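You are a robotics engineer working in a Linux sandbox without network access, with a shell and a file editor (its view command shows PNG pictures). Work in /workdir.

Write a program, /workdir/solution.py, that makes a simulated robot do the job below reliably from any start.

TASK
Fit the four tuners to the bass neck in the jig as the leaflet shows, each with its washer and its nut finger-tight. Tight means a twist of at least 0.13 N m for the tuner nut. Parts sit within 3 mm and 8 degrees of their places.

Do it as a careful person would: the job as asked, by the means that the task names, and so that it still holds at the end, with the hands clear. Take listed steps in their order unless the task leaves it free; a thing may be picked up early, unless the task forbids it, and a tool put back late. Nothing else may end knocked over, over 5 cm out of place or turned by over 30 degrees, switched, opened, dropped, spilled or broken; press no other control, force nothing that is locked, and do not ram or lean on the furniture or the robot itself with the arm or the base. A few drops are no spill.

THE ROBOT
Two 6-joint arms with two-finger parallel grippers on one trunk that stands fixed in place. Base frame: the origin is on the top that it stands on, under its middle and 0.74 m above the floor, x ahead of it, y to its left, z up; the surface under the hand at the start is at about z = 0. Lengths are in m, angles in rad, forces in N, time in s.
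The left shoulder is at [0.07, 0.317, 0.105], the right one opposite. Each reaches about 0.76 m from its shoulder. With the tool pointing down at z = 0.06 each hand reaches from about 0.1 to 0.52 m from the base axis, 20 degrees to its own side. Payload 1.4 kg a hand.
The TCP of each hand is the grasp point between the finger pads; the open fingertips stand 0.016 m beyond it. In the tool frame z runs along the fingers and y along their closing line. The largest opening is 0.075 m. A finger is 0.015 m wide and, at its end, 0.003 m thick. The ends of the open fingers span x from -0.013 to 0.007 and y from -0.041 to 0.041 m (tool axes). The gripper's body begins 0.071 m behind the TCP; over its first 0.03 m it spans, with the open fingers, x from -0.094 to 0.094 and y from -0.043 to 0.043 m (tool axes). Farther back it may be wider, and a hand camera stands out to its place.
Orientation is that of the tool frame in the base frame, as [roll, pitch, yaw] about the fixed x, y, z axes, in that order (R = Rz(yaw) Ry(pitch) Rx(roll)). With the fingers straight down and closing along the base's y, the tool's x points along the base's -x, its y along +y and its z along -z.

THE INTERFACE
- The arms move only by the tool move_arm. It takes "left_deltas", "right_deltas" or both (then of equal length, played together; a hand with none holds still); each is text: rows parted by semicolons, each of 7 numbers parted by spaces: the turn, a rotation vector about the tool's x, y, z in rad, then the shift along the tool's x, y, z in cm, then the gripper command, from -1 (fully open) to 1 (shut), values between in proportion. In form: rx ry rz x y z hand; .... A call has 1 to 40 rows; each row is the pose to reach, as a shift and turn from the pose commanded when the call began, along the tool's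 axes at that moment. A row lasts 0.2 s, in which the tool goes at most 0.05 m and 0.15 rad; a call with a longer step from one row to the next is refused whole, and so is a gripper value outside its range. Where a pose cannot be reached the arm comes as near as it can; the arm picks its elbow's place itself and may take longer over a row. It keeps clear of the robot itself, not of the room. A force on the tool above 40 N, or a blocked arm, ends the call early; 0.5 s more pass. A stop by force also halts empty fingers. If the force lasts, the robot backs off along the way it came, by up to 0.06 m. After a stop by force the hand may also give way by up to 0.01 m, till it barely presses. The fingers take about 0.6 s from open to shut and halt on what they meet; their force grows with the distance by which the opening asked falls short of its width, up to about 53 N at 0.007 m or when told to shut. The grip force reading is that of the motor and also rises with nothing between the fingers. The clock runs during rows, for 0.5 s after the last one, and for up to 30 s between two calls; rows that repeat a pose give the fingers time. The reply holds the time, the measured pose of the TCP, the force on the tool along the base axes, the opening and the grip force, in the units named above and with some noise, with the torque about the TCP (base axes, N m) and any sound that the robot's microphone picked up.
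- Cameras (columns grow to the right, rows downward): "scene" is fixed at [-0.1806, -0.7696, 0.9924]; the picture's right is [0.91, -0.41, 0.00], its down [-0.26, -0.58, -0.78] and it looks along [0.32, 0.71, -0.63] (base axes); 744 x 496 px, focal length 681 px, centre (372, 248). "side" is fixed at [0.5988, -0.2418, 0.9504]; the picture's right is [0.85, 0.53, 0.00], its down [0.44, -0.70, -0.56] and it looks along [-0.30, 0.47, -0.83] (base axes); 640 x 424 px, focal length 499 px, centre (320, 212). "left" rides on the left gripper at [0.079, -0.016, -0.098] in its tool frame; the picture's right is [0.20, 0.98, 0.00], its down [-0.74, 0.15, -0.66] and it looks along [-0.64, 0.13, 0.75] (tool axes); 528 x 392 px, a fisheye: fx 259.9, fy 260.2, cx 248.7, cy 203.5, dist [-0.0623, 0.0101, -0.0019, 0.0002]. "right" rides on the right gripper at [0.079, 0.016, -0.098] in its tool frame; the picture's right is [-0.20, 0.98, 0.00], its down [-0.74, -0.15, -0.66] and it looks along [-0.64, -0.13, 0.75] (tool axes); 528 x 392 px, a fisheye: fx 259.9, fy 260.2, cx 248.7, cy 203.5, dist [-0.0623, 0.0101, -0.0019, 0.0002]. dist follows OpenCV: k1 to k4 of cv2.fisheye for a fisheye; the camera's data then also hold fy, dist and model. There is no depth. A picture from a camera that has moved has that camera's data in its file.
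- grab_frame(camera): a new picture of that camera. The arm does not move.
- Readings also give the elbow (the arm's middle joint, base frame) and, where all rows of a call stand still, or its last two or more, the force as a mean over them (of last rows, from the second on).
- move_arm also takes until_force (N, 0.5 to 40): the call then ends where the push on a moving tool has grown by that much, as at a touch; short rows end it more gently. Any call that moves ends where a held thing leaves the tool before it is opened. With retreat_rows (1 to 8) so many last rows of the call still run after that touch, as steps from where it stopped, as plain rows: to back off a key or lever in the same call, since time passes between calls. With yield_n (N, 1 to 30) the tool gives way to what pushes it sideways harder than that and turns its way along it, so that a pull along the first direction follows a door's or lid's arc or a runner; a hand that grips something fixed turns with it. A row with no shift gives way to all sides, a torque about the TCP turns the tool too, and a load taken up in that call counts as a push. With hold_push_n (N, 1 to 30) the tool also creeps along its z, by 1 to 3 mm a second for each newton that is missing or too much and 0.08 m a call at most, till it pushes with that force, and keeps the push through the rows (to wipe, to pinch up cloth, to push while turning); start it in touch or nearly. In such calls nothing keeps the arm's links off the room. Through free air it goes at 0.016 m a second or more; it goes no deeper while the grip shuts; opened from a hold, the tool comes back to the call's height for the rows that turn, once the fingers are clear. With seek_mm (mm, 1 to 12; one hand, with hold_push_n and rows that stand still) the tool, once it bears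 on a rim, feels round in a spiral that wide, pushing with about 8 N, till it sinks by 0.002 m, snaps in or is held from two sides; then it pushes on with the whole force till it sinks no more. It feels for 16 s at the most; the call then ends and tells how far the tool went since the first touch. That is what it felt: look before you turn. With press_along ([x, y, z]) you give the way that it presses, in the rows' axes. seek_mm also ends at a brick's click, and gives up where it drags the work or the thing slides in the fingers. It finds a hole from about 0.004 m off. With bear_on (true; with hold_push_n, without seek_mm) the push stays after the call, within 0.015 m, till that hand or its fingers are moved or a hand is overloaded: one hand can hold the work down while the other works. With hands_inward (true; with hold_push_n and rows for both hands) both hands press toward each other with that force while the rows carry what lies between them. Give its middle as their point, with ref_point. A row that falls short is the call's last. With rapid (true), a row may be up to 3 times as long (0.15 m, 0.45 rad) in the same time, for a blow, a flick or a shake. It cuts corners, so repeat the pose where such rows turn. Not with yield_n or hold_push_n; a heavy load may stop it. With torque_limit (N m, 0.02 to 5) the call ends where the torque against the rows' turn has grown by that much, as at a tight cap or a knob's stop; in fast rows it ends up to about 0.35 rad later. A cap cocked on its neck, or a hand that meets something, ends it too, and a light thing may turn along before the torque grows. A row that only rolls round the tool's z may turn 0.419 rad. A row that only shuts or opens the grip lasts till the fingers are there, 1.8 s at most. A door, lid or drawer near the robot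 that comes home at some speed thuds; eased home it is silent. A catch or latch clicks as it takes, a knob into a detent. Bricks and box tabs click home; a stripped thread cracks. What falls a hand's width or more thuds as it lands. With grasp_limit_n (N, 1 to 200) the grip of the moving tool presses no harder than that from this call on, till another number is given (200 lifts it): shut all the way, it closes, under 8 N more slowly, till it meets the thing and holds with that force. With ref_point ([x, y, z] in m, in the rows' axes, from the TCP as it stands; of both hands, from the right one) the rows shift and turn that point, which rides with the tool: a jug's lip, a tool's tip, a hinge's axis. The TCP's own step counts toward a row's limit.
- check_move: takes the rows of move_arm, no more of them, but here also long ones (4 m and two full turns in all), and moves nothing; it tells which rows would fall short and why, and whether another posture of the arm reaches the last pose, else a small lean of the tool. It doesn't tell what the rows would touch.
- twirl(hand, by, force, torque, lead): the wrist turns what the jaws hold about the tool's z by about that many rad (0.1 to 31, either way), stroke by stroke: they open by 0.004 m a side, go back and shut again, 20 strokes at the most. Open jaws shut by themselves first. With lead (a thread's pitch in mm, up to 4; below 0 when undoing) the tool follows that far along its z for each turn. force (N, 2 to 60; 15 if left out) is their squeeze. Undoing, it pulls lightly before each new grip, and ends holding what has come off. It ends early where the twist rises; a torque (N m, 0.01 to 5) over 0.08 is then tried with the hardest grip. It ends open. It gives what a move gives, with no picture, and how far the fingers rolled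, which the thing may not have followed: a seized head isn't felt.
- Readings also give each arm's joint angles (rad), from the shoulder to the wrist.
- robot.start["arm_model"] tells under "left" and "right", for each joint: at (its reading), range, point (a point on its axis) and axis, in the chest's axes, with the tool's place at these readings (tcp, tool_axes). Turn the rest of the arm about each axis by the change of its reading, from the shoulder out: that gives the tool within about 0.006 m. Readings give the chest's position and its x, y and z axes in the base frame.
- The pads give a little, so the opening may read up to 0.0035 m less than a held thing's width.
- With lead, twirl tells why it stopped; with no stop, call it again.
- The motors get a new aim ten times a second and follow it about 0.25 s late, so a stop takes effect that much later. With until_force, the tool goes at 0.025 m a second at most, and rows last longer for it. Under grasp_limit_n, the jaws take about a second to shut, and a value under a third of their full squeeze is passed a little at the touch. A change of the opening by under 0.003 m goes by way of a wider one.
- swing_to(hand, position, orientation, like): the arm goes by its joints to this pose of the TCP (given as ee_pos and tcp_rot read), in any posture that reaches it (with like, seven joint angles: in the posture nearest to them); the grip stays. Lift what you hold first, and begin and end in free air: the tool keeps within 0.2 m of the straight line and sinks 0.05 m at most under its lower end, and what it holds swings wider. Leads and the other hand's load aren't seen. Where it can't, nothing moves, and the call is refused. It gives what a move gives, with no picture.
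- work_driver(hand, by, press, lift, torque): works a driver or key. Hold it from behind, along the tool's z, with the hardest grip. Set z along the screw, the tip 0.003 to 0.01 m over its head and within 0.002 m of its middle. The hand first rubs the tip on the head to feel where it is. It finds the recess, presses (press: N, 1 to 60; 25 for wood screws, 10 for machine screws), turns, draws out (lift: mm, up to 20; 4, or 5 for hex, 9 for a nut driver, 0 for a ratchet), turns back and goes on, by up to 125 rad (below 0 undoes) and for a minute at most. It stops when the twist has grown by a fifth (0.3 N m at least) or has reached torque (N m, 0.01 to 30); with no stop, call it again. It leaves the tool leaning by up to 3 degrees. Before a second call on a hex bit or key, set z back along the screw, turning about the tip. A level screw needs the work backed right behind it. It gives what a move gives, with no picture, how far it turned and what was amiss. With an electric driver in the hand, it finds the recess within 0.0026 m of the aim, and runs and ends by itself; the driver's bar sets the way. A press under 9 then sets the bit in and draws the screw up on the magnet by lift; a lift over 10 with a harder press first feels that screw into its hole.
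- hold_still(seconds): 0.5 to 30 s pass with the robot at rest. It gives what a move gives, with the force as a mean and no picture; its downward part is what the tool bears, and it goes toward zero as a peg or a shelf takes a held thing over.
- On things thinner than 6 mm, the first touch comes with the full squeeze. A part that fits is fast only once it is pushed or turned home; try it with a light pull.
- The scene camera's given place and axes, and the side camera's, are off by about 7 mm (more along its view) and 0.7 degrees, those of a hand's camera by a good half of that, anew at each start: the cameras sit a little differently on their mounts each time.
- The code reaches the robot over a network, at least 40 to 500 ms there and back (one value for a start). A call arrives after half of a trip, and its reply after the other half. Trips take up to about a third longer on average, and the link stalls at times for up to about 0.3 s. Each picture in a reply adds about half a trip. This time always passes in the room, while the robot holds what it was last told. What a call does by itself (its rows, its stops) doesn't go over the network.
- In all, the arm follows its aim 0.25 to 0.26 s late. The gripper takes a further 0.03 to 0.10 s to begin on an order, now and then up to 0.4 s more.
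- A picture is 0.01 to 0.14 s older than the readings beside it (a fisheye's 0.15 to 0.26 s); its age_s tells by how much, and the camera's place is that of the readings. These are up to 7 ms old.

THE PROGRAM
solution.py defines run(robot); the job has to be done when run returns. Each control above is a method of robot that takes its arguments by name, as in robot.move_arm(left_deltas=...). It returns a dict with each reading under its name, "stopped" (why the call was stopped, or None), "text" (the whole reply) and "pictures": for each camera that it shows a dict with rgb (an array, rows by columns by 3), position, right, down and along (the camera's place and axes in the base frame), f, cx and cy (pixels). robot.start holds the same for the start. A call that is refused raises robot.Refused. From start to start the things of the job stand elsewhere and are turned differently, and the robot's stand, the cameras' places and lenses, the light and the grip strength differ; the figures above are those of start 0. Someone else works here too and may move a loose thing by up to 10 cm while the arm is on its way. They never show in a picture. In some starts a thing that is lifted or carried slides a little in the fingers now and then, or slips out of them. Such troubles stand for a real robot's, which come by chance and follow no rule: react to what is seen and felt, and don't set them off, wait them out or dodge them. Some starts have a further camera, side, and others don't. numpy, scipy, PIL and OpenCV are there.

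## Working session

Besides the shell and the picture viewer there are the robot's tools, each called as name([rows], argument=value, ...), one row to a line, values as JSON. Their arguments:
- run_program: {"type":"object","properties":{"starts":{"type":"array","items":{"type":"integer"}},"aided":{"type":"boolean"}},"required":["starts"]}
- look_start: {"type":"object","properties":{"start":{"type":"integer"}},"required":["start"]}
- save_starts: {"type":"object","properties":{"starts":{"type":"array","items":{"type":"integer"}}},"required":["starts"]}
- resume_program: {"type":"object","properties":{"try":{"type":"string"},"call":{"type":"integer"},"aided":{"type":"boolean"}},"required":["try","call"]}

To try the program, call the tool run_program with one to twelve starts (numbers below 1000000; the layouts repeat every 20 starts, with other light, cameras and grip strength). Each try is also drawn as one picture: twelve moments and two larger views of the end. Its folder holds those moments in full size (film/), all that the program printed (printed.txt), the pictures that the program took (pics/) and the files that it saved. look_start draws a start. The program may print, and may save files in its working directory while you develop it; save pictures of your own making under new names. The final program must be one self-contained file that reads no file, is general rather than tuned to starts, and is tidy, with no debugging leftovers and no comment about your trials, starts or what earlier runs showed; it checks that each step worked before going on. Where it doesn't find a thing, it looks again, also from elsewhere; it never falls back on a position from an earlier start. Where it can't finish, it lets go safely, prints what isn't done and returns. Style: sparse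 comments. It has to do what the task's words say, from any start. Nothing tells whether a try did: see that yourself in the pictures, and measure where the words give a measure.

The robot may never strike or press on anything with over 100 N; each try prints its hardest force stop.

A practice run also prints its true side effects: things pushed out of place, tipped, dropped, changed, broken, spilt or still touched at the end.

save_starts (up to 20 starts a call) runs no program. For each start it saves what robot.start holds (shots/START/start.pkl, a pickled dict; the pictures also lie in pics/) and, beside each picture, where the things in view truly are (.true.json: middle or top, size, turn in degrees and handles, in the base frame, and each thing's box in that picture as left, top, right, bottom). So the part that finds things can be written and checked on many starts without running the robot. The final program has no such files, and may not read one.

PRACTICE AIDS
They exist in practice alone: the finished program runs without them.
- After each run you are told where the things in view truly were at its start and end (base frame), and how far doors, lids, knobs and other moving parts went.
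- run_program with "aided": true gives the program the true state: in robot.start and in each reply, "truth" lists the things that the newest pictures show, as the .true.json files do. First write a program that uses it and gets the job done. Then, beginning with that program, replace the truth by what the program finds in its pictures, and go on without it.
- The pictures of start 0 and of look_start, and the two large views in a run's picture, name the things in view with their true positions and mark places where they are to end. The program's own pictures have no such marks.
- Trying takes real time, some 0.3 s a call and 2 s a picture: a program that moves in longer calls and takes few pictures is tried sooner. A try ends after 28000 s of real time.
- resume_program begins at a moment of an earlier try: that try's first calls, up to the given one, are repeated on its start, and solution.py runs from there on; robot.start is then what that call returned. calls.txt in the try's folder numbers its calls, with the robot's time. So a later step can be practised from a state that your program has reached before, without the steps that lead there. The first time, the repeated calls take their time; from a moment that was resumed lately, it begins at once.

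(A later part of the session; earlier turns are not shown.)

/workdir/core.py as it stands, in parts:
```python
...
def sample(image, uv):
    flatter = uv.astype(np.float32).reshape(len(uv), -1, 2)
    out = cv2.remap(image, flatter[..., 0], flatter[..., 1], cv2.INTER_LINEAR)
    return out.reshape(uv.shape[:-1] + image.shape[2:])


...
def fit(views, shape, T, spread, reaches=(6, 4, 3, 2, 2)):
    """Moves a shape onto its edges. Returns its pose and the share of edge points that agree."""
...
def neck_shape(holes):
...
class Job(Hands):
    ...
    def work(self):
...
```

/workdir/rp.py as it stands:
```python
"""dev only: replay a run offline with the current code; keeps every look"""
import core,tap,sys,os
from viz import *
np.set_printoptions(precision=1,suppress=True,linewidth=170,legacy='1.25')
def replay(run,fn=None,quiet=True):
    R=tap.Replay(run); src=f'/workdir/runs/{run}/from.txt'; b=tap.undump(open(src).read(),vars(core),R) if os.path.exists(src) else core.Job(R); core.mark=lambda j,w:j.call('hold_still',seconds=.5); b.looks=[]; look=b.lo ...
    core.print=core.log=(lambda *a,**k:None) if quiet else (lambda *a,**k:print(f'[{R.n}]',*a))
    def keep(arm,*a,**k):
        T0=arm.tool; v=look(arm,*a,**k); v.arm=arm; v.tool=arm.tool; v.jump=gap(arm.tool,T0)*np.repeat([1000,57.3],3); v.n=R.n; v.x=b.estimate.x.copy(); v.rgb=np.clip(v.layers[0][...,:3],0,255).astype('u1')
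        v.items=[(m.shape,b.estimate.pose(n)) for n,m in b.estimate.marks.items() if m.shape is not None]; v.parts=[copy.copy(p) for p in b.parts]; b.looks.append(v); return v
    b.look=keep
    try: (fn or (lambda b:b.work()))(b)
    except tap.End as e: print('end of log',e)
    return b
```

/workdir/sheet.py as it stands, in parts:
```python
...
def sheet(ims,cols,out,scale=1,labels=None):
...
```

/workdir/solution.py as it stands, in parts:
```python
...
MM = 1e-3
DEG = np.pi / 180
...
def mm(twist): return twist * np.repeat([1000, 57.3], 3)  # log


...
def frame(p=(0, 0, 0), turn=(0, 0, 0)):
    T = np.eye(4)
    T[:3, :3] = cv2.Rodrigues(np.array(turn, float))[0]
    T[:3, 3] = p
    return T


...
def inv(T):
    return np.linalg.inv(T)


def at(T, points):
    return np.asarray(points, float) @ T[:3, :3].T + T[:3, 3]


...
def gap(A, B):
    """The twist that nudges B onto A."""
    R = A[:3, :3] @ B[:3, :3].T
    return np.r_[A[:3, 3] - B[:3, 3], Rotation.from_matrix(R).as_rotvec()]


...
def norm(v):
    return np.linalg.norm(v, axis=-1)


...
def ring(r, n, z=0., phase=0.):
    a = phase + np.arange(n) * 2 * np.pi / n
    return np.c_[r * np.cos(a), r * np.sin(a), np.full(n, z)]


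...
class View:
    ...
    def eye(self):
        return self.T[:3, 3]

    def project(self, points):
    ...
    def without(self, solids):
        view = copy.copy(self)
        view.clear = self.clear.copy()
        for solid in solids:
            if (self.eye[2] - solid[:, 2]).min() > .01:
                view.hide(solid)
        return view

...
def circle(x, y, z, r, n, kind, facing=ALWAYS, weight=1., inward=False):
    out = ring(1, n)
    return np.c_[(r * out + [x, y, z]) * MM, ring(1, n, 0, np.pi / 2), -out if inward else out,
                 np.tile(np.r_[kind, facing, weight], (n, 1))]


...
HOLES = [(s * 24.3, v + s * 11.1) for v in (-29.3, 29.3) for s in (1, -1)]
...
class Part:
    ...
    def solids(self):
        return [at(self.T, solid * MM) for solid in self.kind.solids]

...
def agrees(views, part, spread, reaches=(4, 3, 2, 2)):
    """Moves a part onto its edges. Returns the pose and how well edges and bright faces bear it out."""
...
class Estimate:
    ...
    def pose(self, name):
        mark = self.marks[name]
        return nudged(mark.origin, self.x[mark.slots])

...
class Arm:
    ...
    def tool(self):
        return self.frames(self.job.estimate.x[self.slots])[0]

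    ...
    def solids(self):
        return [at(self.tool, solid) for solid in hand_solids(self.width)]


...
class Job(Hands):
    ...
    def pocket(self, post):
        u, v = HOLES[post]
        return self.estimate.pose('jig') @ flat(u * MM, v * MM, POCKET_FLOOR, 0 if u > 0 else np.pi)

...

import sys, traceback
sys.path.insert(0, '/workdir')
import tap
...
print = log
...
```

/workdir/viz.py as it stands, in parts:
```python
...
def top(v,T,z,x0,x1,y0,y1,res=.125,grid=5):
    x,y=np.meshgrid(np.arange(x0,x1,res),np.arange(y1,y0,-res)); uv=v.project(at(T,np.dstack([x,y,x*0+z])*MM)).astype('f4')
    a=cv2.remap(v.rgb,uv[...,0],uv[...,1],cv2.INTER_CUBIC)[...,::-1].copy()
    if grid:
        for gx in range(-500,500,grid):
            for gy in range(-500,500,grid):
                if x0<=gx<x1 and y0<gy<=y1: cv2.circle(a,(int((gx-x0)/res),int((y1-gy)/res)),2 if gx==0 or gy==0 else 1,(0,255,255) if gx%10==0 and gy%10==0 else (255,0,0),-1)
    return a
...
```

View /workdir/v/a.png

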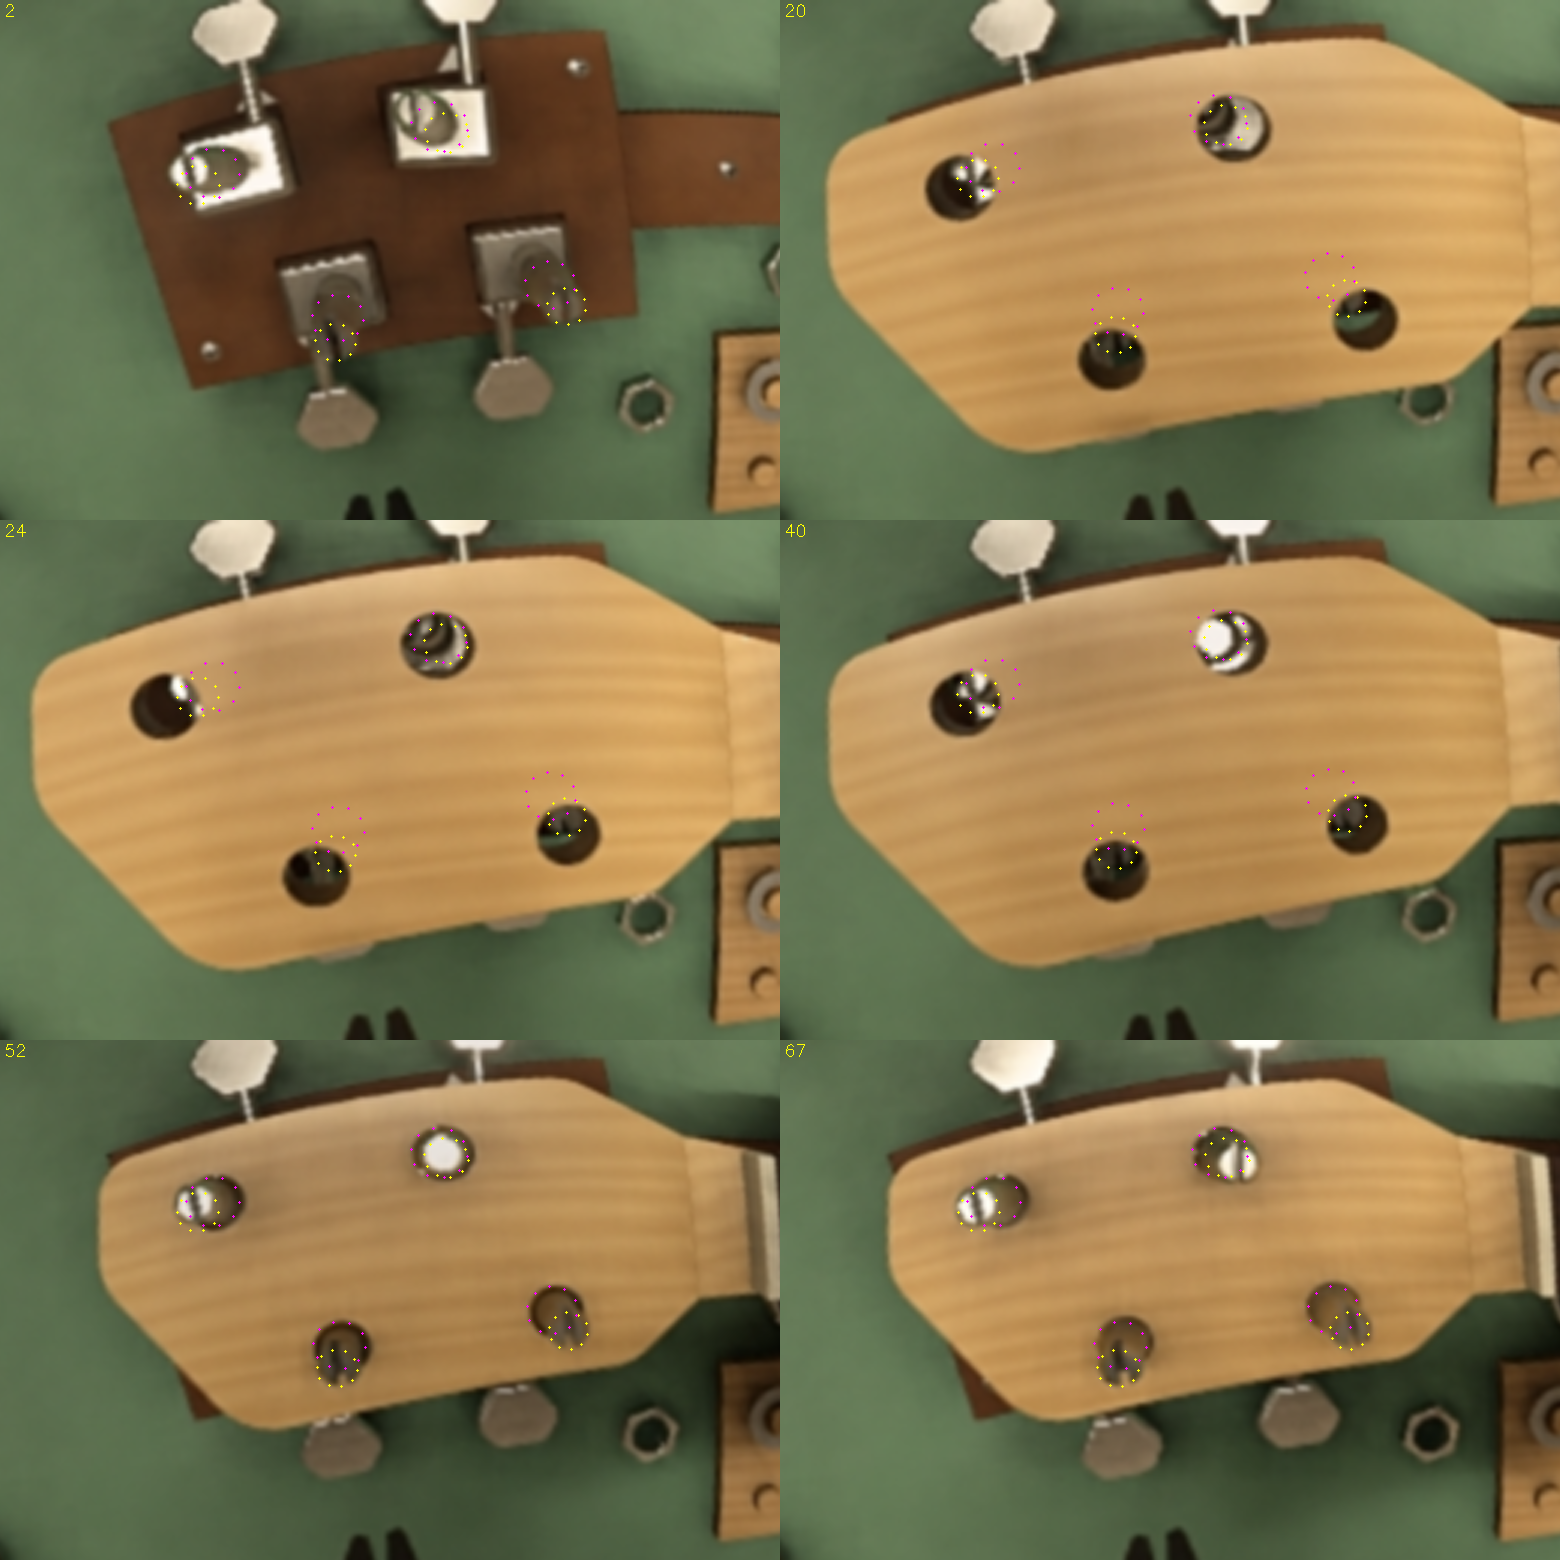

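```bash
cd /workdir && cat > tmp/tn.py <<'E'
import sys; sys.path.insert(0,'/workdir')
import pickle
from rp import *
import importlib.util
run=sys.argv[1]
# use the run's own code so that the replay matches
src=open(f'/workdir/runs/{run}/solution.py').read().split('\nimport sys, traceback')[0]
exec(src,vars(core))
b=replay(run)
J=b.estimate.pose('jig'); ims=[]; L=[]
for v in b.looks:
    if v.arm is b.right and v.n>int(sys.argv[2]) and norm(v.tool[:2,3]-J[:2,3])<.07:
        a=cv2.resize(v.rgb[...,::-1],None,fx=1,fy=1,interpolation=cv2.INTER_CUBIC)
        for u,w in HOLES:
            for z,r in ((66,5),):
                for p in v.project(at(J,(ring(r,10,z)+[u,w,0])*MM)): cv2.circle(a,tuple(p.round().astype(int)),1,(0,255,255),-1)
        ims.append(a[:300,20:500]); L.append(v.n)
sheet(ims,3,'v/a.png',labels=L)
E
python tmp/tn.py 010_start16 30
```

```text
(no output)
```

View /workdir/v/a.png

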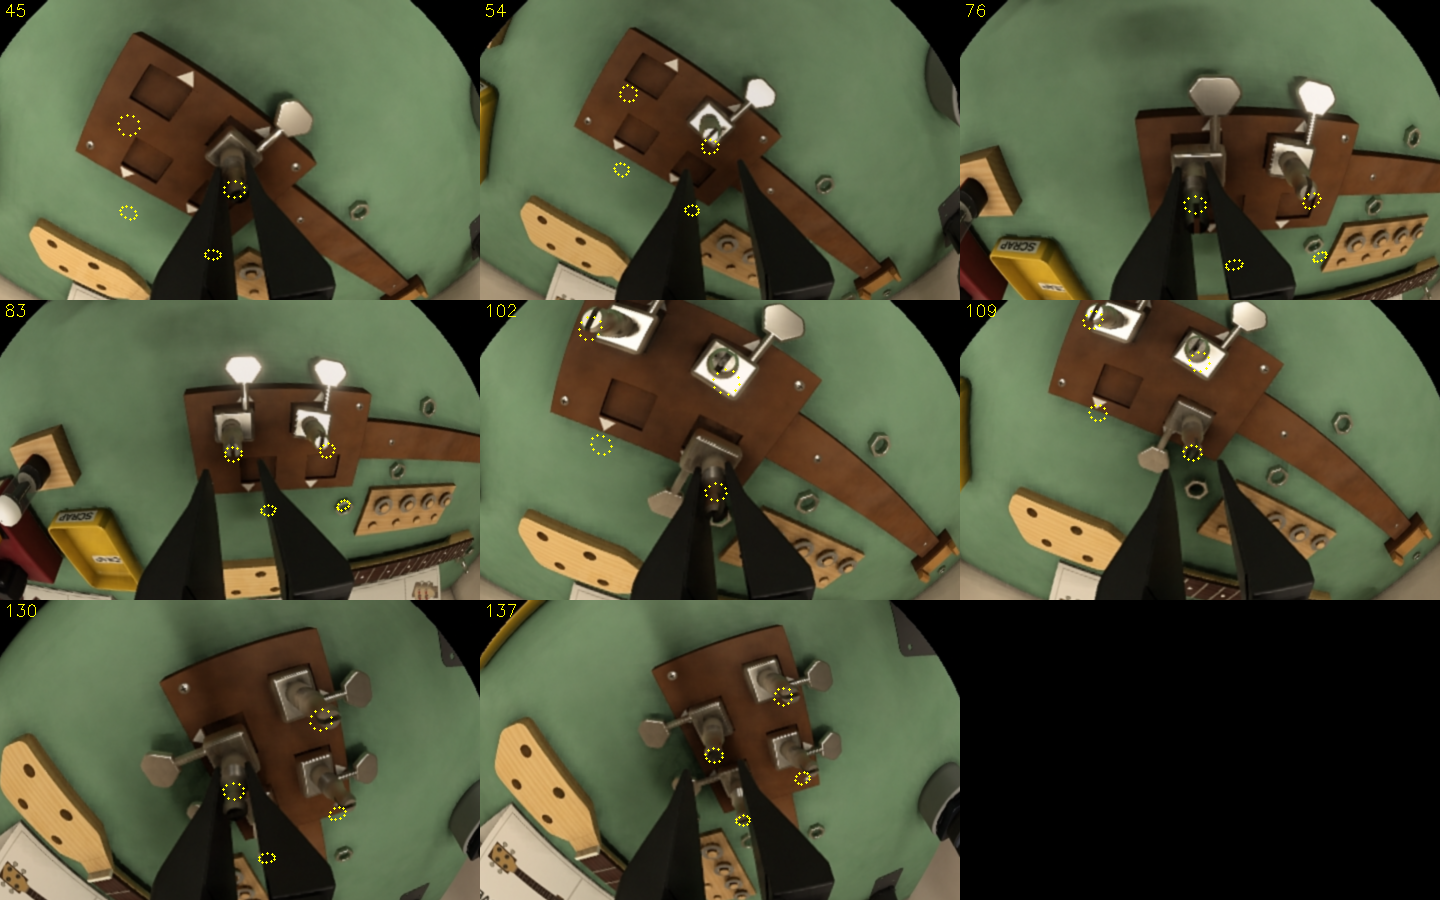

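```bash
cd /workdir && cat > tmp/tn2.py <<'E'
import sys; sys.path.insert(0,'/workdir')
import pickle,itertools
from rp import *
run=sys.argv[1]
src=open(f'/workdir/runs/{run}/solution.py').read().split('\nimport sys, traceback')[0]
exec(src,vars(core))
b=replay(run)
J=b.estimate.pose('jig')
V=[v for v in b.looks if v.arm is b.right and v.n>30 and norm(v.tool[:2,3]-J[:2,3])<.07]
for part in b.parts:
    if part.post is None: continue
    W=[v for v in V if any(p.post==part.post for p in v.parts)]
    if len(W)<2: continue
    P=b.pocket(part.post)
    for vs in [W]+list(itertools.combinations(W,2))[:5]:
        vs=[v.without([s for p in v.parts if p.post!=part.post for s in p.solids()]) for v in vs]
        res=[]
        for tx,ty in ((0,0),(.14,0),(-.14,0),(0,.14),(0,-.14)):
            T0=P@frame((0,0,.002*bool(tx or ty)),(tx,ty,0))
            T,a=core.agrees(vs,core.Part(core.Tuner,T0),(.002,.002,.002,.1,.1,.1),(5,4,3,2,2,2))
            res.append((a,T))
        a,T=max(res,key=lambda r:r[0])
        r=[(v.eye-P[:3,3])/norm(v.eye-P[:3,3]) for v in vs]
        print(part.post,[v.n for v in vs],'ang',round(np.arccos(r[0]@r[-1])/DEG),round(a,2),core.mm(gap(inv(P)@T,np.eye(4))),'top',(at(inv(P)@T,(0,0,.054))-[0,0,.054])/MM)
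E
python tmp/tn2.py 010_start16; python tmp/tn2.py 010_start15
```

```text
3 [76, 83, 102, 109, 130, 137] ang 34 0.55 [-2.2 -1.5  0.9  1.2  5.3 -3.9] top [ 2.7 -2.8  0.6]
3 [76, 83] ang 6 0.51 [ 0.3 -0.2  2.9 -7.5  1.9  1.1] top [2.  6.8 2.4]
3 [76, 102] ang 25 0.58 [-1.9 -0.7  1.9  5.6  3.3 -3.3] top [ 1.  -6.1  1.6]
3 [76, 109] ang 27 0.59 [-1.9 -0.6  1.8  3.  -4.7  0.2] top [-6.3 -3.4  1.6]
3 [76, 130] ang 36 0.55 [-2.2 -2.6  1.4 -3.9  9.3 -2.8] top [6.6 0.9 0.6]
3 [76, 137] ang 34 0.56 [-2.  -2.   0.8 -0.4  7.7 -2.7] top [ 5.2 -1.8  0.3]
1 [102, 109, 130, 137] ang 34 0.74 [-2.6  0.4  2.5  0.4  6.9 -0.5] top [3.8 0.  2.2]
1 [102, 109] ang 2 0.86 [-2.1 -1.2  2.1 -6.6 -1.2  1.2] top [-3.3  5.   1.8]
1 [102, 130] ang 37 0.81 [-2.7  0.2  2.5  0.3  7.1 -0.5] top [ 4.  -0.1  2.1]
1 [102, 137] ang 34 0.76 [-2.7  1.7  3.  -4.4  6.8 -1.6] top [3.8 5.8 2.5]
1 [109, 130] ang 35 0.8 [-2.7  0.2  2.5  0.3  7.3 -0.6] top [ 4.1 -0.1  2.1]
1 [109, 137] ang 32 0.72 [-1.8  1.5  1.5  1.6  5.5 -1.5] top [ 3.3 -0.   1.2]
2 [130, 137] ang 5 0.86 [ 0.7 -0.5  1.8  1.5 -6.5  0.2] top [-5.4 -2.   1.4]
2 [130, 137] ang 5 0.86 [ 0.7 -0.5  1.8  1.5 -6.5  0.2] top [-5.4 -2.   1.4]
1 [71, 78, 97, 104, 123, 130] ang 19 0.79 [-4.  -1.1  3.2 -0.9  7.3  1.1] top [ 2.9 -0.2  2.8]
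1 [71, 78] ang 6 0.76 [-4.  -0.9  3.2 -1.   8.5  1.1] top [3.9 0.1 2.6]
1 [71, 97] ang 22 0.58 [-3.2 -1.   2.3 -9.   4.5 -1.2] top [1.1 7.4 1.5]
1 [71, 104] ang 23 0.52 [-3.3  0.2  0.3 -1.5  3.7 -0.9] top [0.2 1.6 0.2]
1 [71, 123] ang 17 0.67 [-3.8 -0.3  3.3  5.5  5.9  0.4] top [ 1.7 -5.5  2.7]
1 [71, 130] ang 19 0.78 [-3.9 -1.   3.4 -1.   8.3  1.1] top [ 3.9 -0.   2.9]
2 [123, 130] ang 4 0.92 [ 0.4 -0.8  1.2  0.1  0.2 -0.3] top [ 0.6 -0.8  1.2]
2 [123, 130] ang 4 0.92 [ 0.4 -0.8  1.2  0.1  0.2 -0.3] top [ 0.6 -0.8  1.2]
3 [97, 104, 123, 130] ang 3 0.43 [-3.2  0.2  4.4  4.   2.9  2.9] top [-0.4 -3.5  4.2]
3 [97, 104] ang 1 0.51 [-2.7  0.2  1.5  4.3  0.8  2.6] top [-1.9 -3.9  1.3]
3 [97, 123] ang 5 0.42 [-2.9 -1.1 -0.5  0.9  1.5  2.8] top [-1.5 -1.9 -0.5]
3 [97, 130] ang 3 0.45 [-3.1  0.2  2.3  4.2  2.7  2. ] top [-0.5 -3.7  2.1]
3 [104, 123] ang 6 0.43 [-2.6  0.5  1.5  5.3  0.2  2.4] top [-2.2 -4.5  1.2]
3 [104, 130] ang 4 0.45 [-2.9 -0.3  1.1  2.  -5.9  5. ] top [-8.4 -2.4  0.8]
```

```bash
cd /workdir && cat > tmp/hd.py <<'E'
import sys; sys.path.insert(0,'/workdir')
from rp import *
V=[]
def fn(b):
    pic=b.picture
    def keep(arm):
        v=pic(arm); v.rgb=np.clip(v.layers[0][...,:3],0,255).astype('u1'); V.append((b.robot.n,arm,v,b.left.part and b.left.part.T)); return v
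    b.picture=keep
    b.work()
b=replay('012_start16',fn)
ims=[]
for n,arm,v,T in V:
    if n in (16,20):
        T,a=fit([v],neck_shape(True),T,(.005,.01,.01,.05,.05,.03),(10,8,6,4,3,2,2)); print(a)
        ims.append(top(v,T,14,-55,55,-80,115,.2,5))
        # radial outline
        c=np.array([0,0,14.]); out=[]
        for y in list(range(-68,100,4)):
            x=np.arange(0,55,.1); row=[]
            for s in (-1,1):
                w=sample(v.layers[0][...,0]-v.layers[0][...,2],v.project(at(T,np.c_[s*x,x*0+y,x*0+14]*MM))[:,None])[:,0]
                g=w[:-10]-w[10:]; g[:100]=0; row.append(round(x[g.argmax()]+.5,1))
            out.append((y,*row))
        print(out)
sheet(ims,2,'v/a.png')
E
python tmp/hd.py
```

```text
0.849048823818703
[(-68, 38.1, 10.5), (-64, 41.6, 14.9), (-60, 43.5, 21.8), (-56, 43.9, 32.1), (-52, 43.9, 38.0), (-48, 43.8, 40.7), (-44, 17.5, 42.7), (-40, 16.5, 43.8), (-36, 17.8, 43.8), (-32, 45.6, 43.9), (-28, 43.5, 43.9), (-24, 43.3, 43.9), (-20, 43.5, 17.0), (-16, 43.2, 16.8), (-12, 45.9, 43.5), (-8, 45.8, 43.6), (-4, 43.2, 43.6), (0, 45.8, 43.4), (4, 45.7, 43.3), (8, 45.9, 43.4), (12, 19.4, 43.3), (16, 16.9, 43.3), (20, 53.1, 43.3), (24, 52.6, 43.0), (28, 52.4, 43.1), (32, 45.8, 43.0), (36, 45.8, 18.0), (40, 45.9, 16.7), (44, 45.8, 42.9), (48, 42.1, 42.9), (52, 41.4, 42.8), (56, 39.9, 42.6), (60, 37.4, 41.6), (64, 35.1, 39.7), (68, 32.8, 36.7), (72, 30.7, 32.8), (76, 28.4, 30.2), (80, 28.6, 26.6), (84, 28.6, 40.8), (88, 28.6, 24.5), (92, 22.7, 24.7), (96, 21.8, 24.4)]
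0.8342327279960591
[(-68, 37.4, 10.5), (-64, 42.0, 13.8), (-60, 43.5, 22.9), (-56, 44.1, 31.6), (-52, 44.0, 37.0), (-48, 44.7, 41.3), (-44, 17.9, 43.1), (-40, 16.8, 44.0), (-36, 18.2, 44.1), (-32, 44.6, 44.0), (-28, 44.5, 43.6), (-24, 43.9, 44.3), (-20, 43.6, 16.9), (-16, 43.7, 17.1), (-12, 43.8, 43.4), (-8, 43.5, 43.5), (-4, 45.2, 43.5), (0, 45.5, 43.5), (4, 45.5, 43.4), (8, 45.5, 43.3), (12, 19.7, 43.2), (16, 17.1, 43.3), (20, 17.1, 43.2), (24, 53.3, 43.5), (28, 53.0, 43.4), (32, 45.5, 43.0), (36, 45.6, 42.9), (40, 45.5, 42.8), (44, 45.7, 42.7), (48, 45.5, 42.4), (52, 45.7, 42.6), (56, 39.9, 42.5), (60, 37.7, 41.3), (64, 35.3, 39.8), (68, 33.0, 36.4), (72, 30.6, 33.3), (76, 28.0, 28.4), (80, 26.2, 26.0), (84, 26.1, 24.0), (88, 26.1, 24.3), (92, 26.3, 24.3), (96, 26.2, 24.2)]
```

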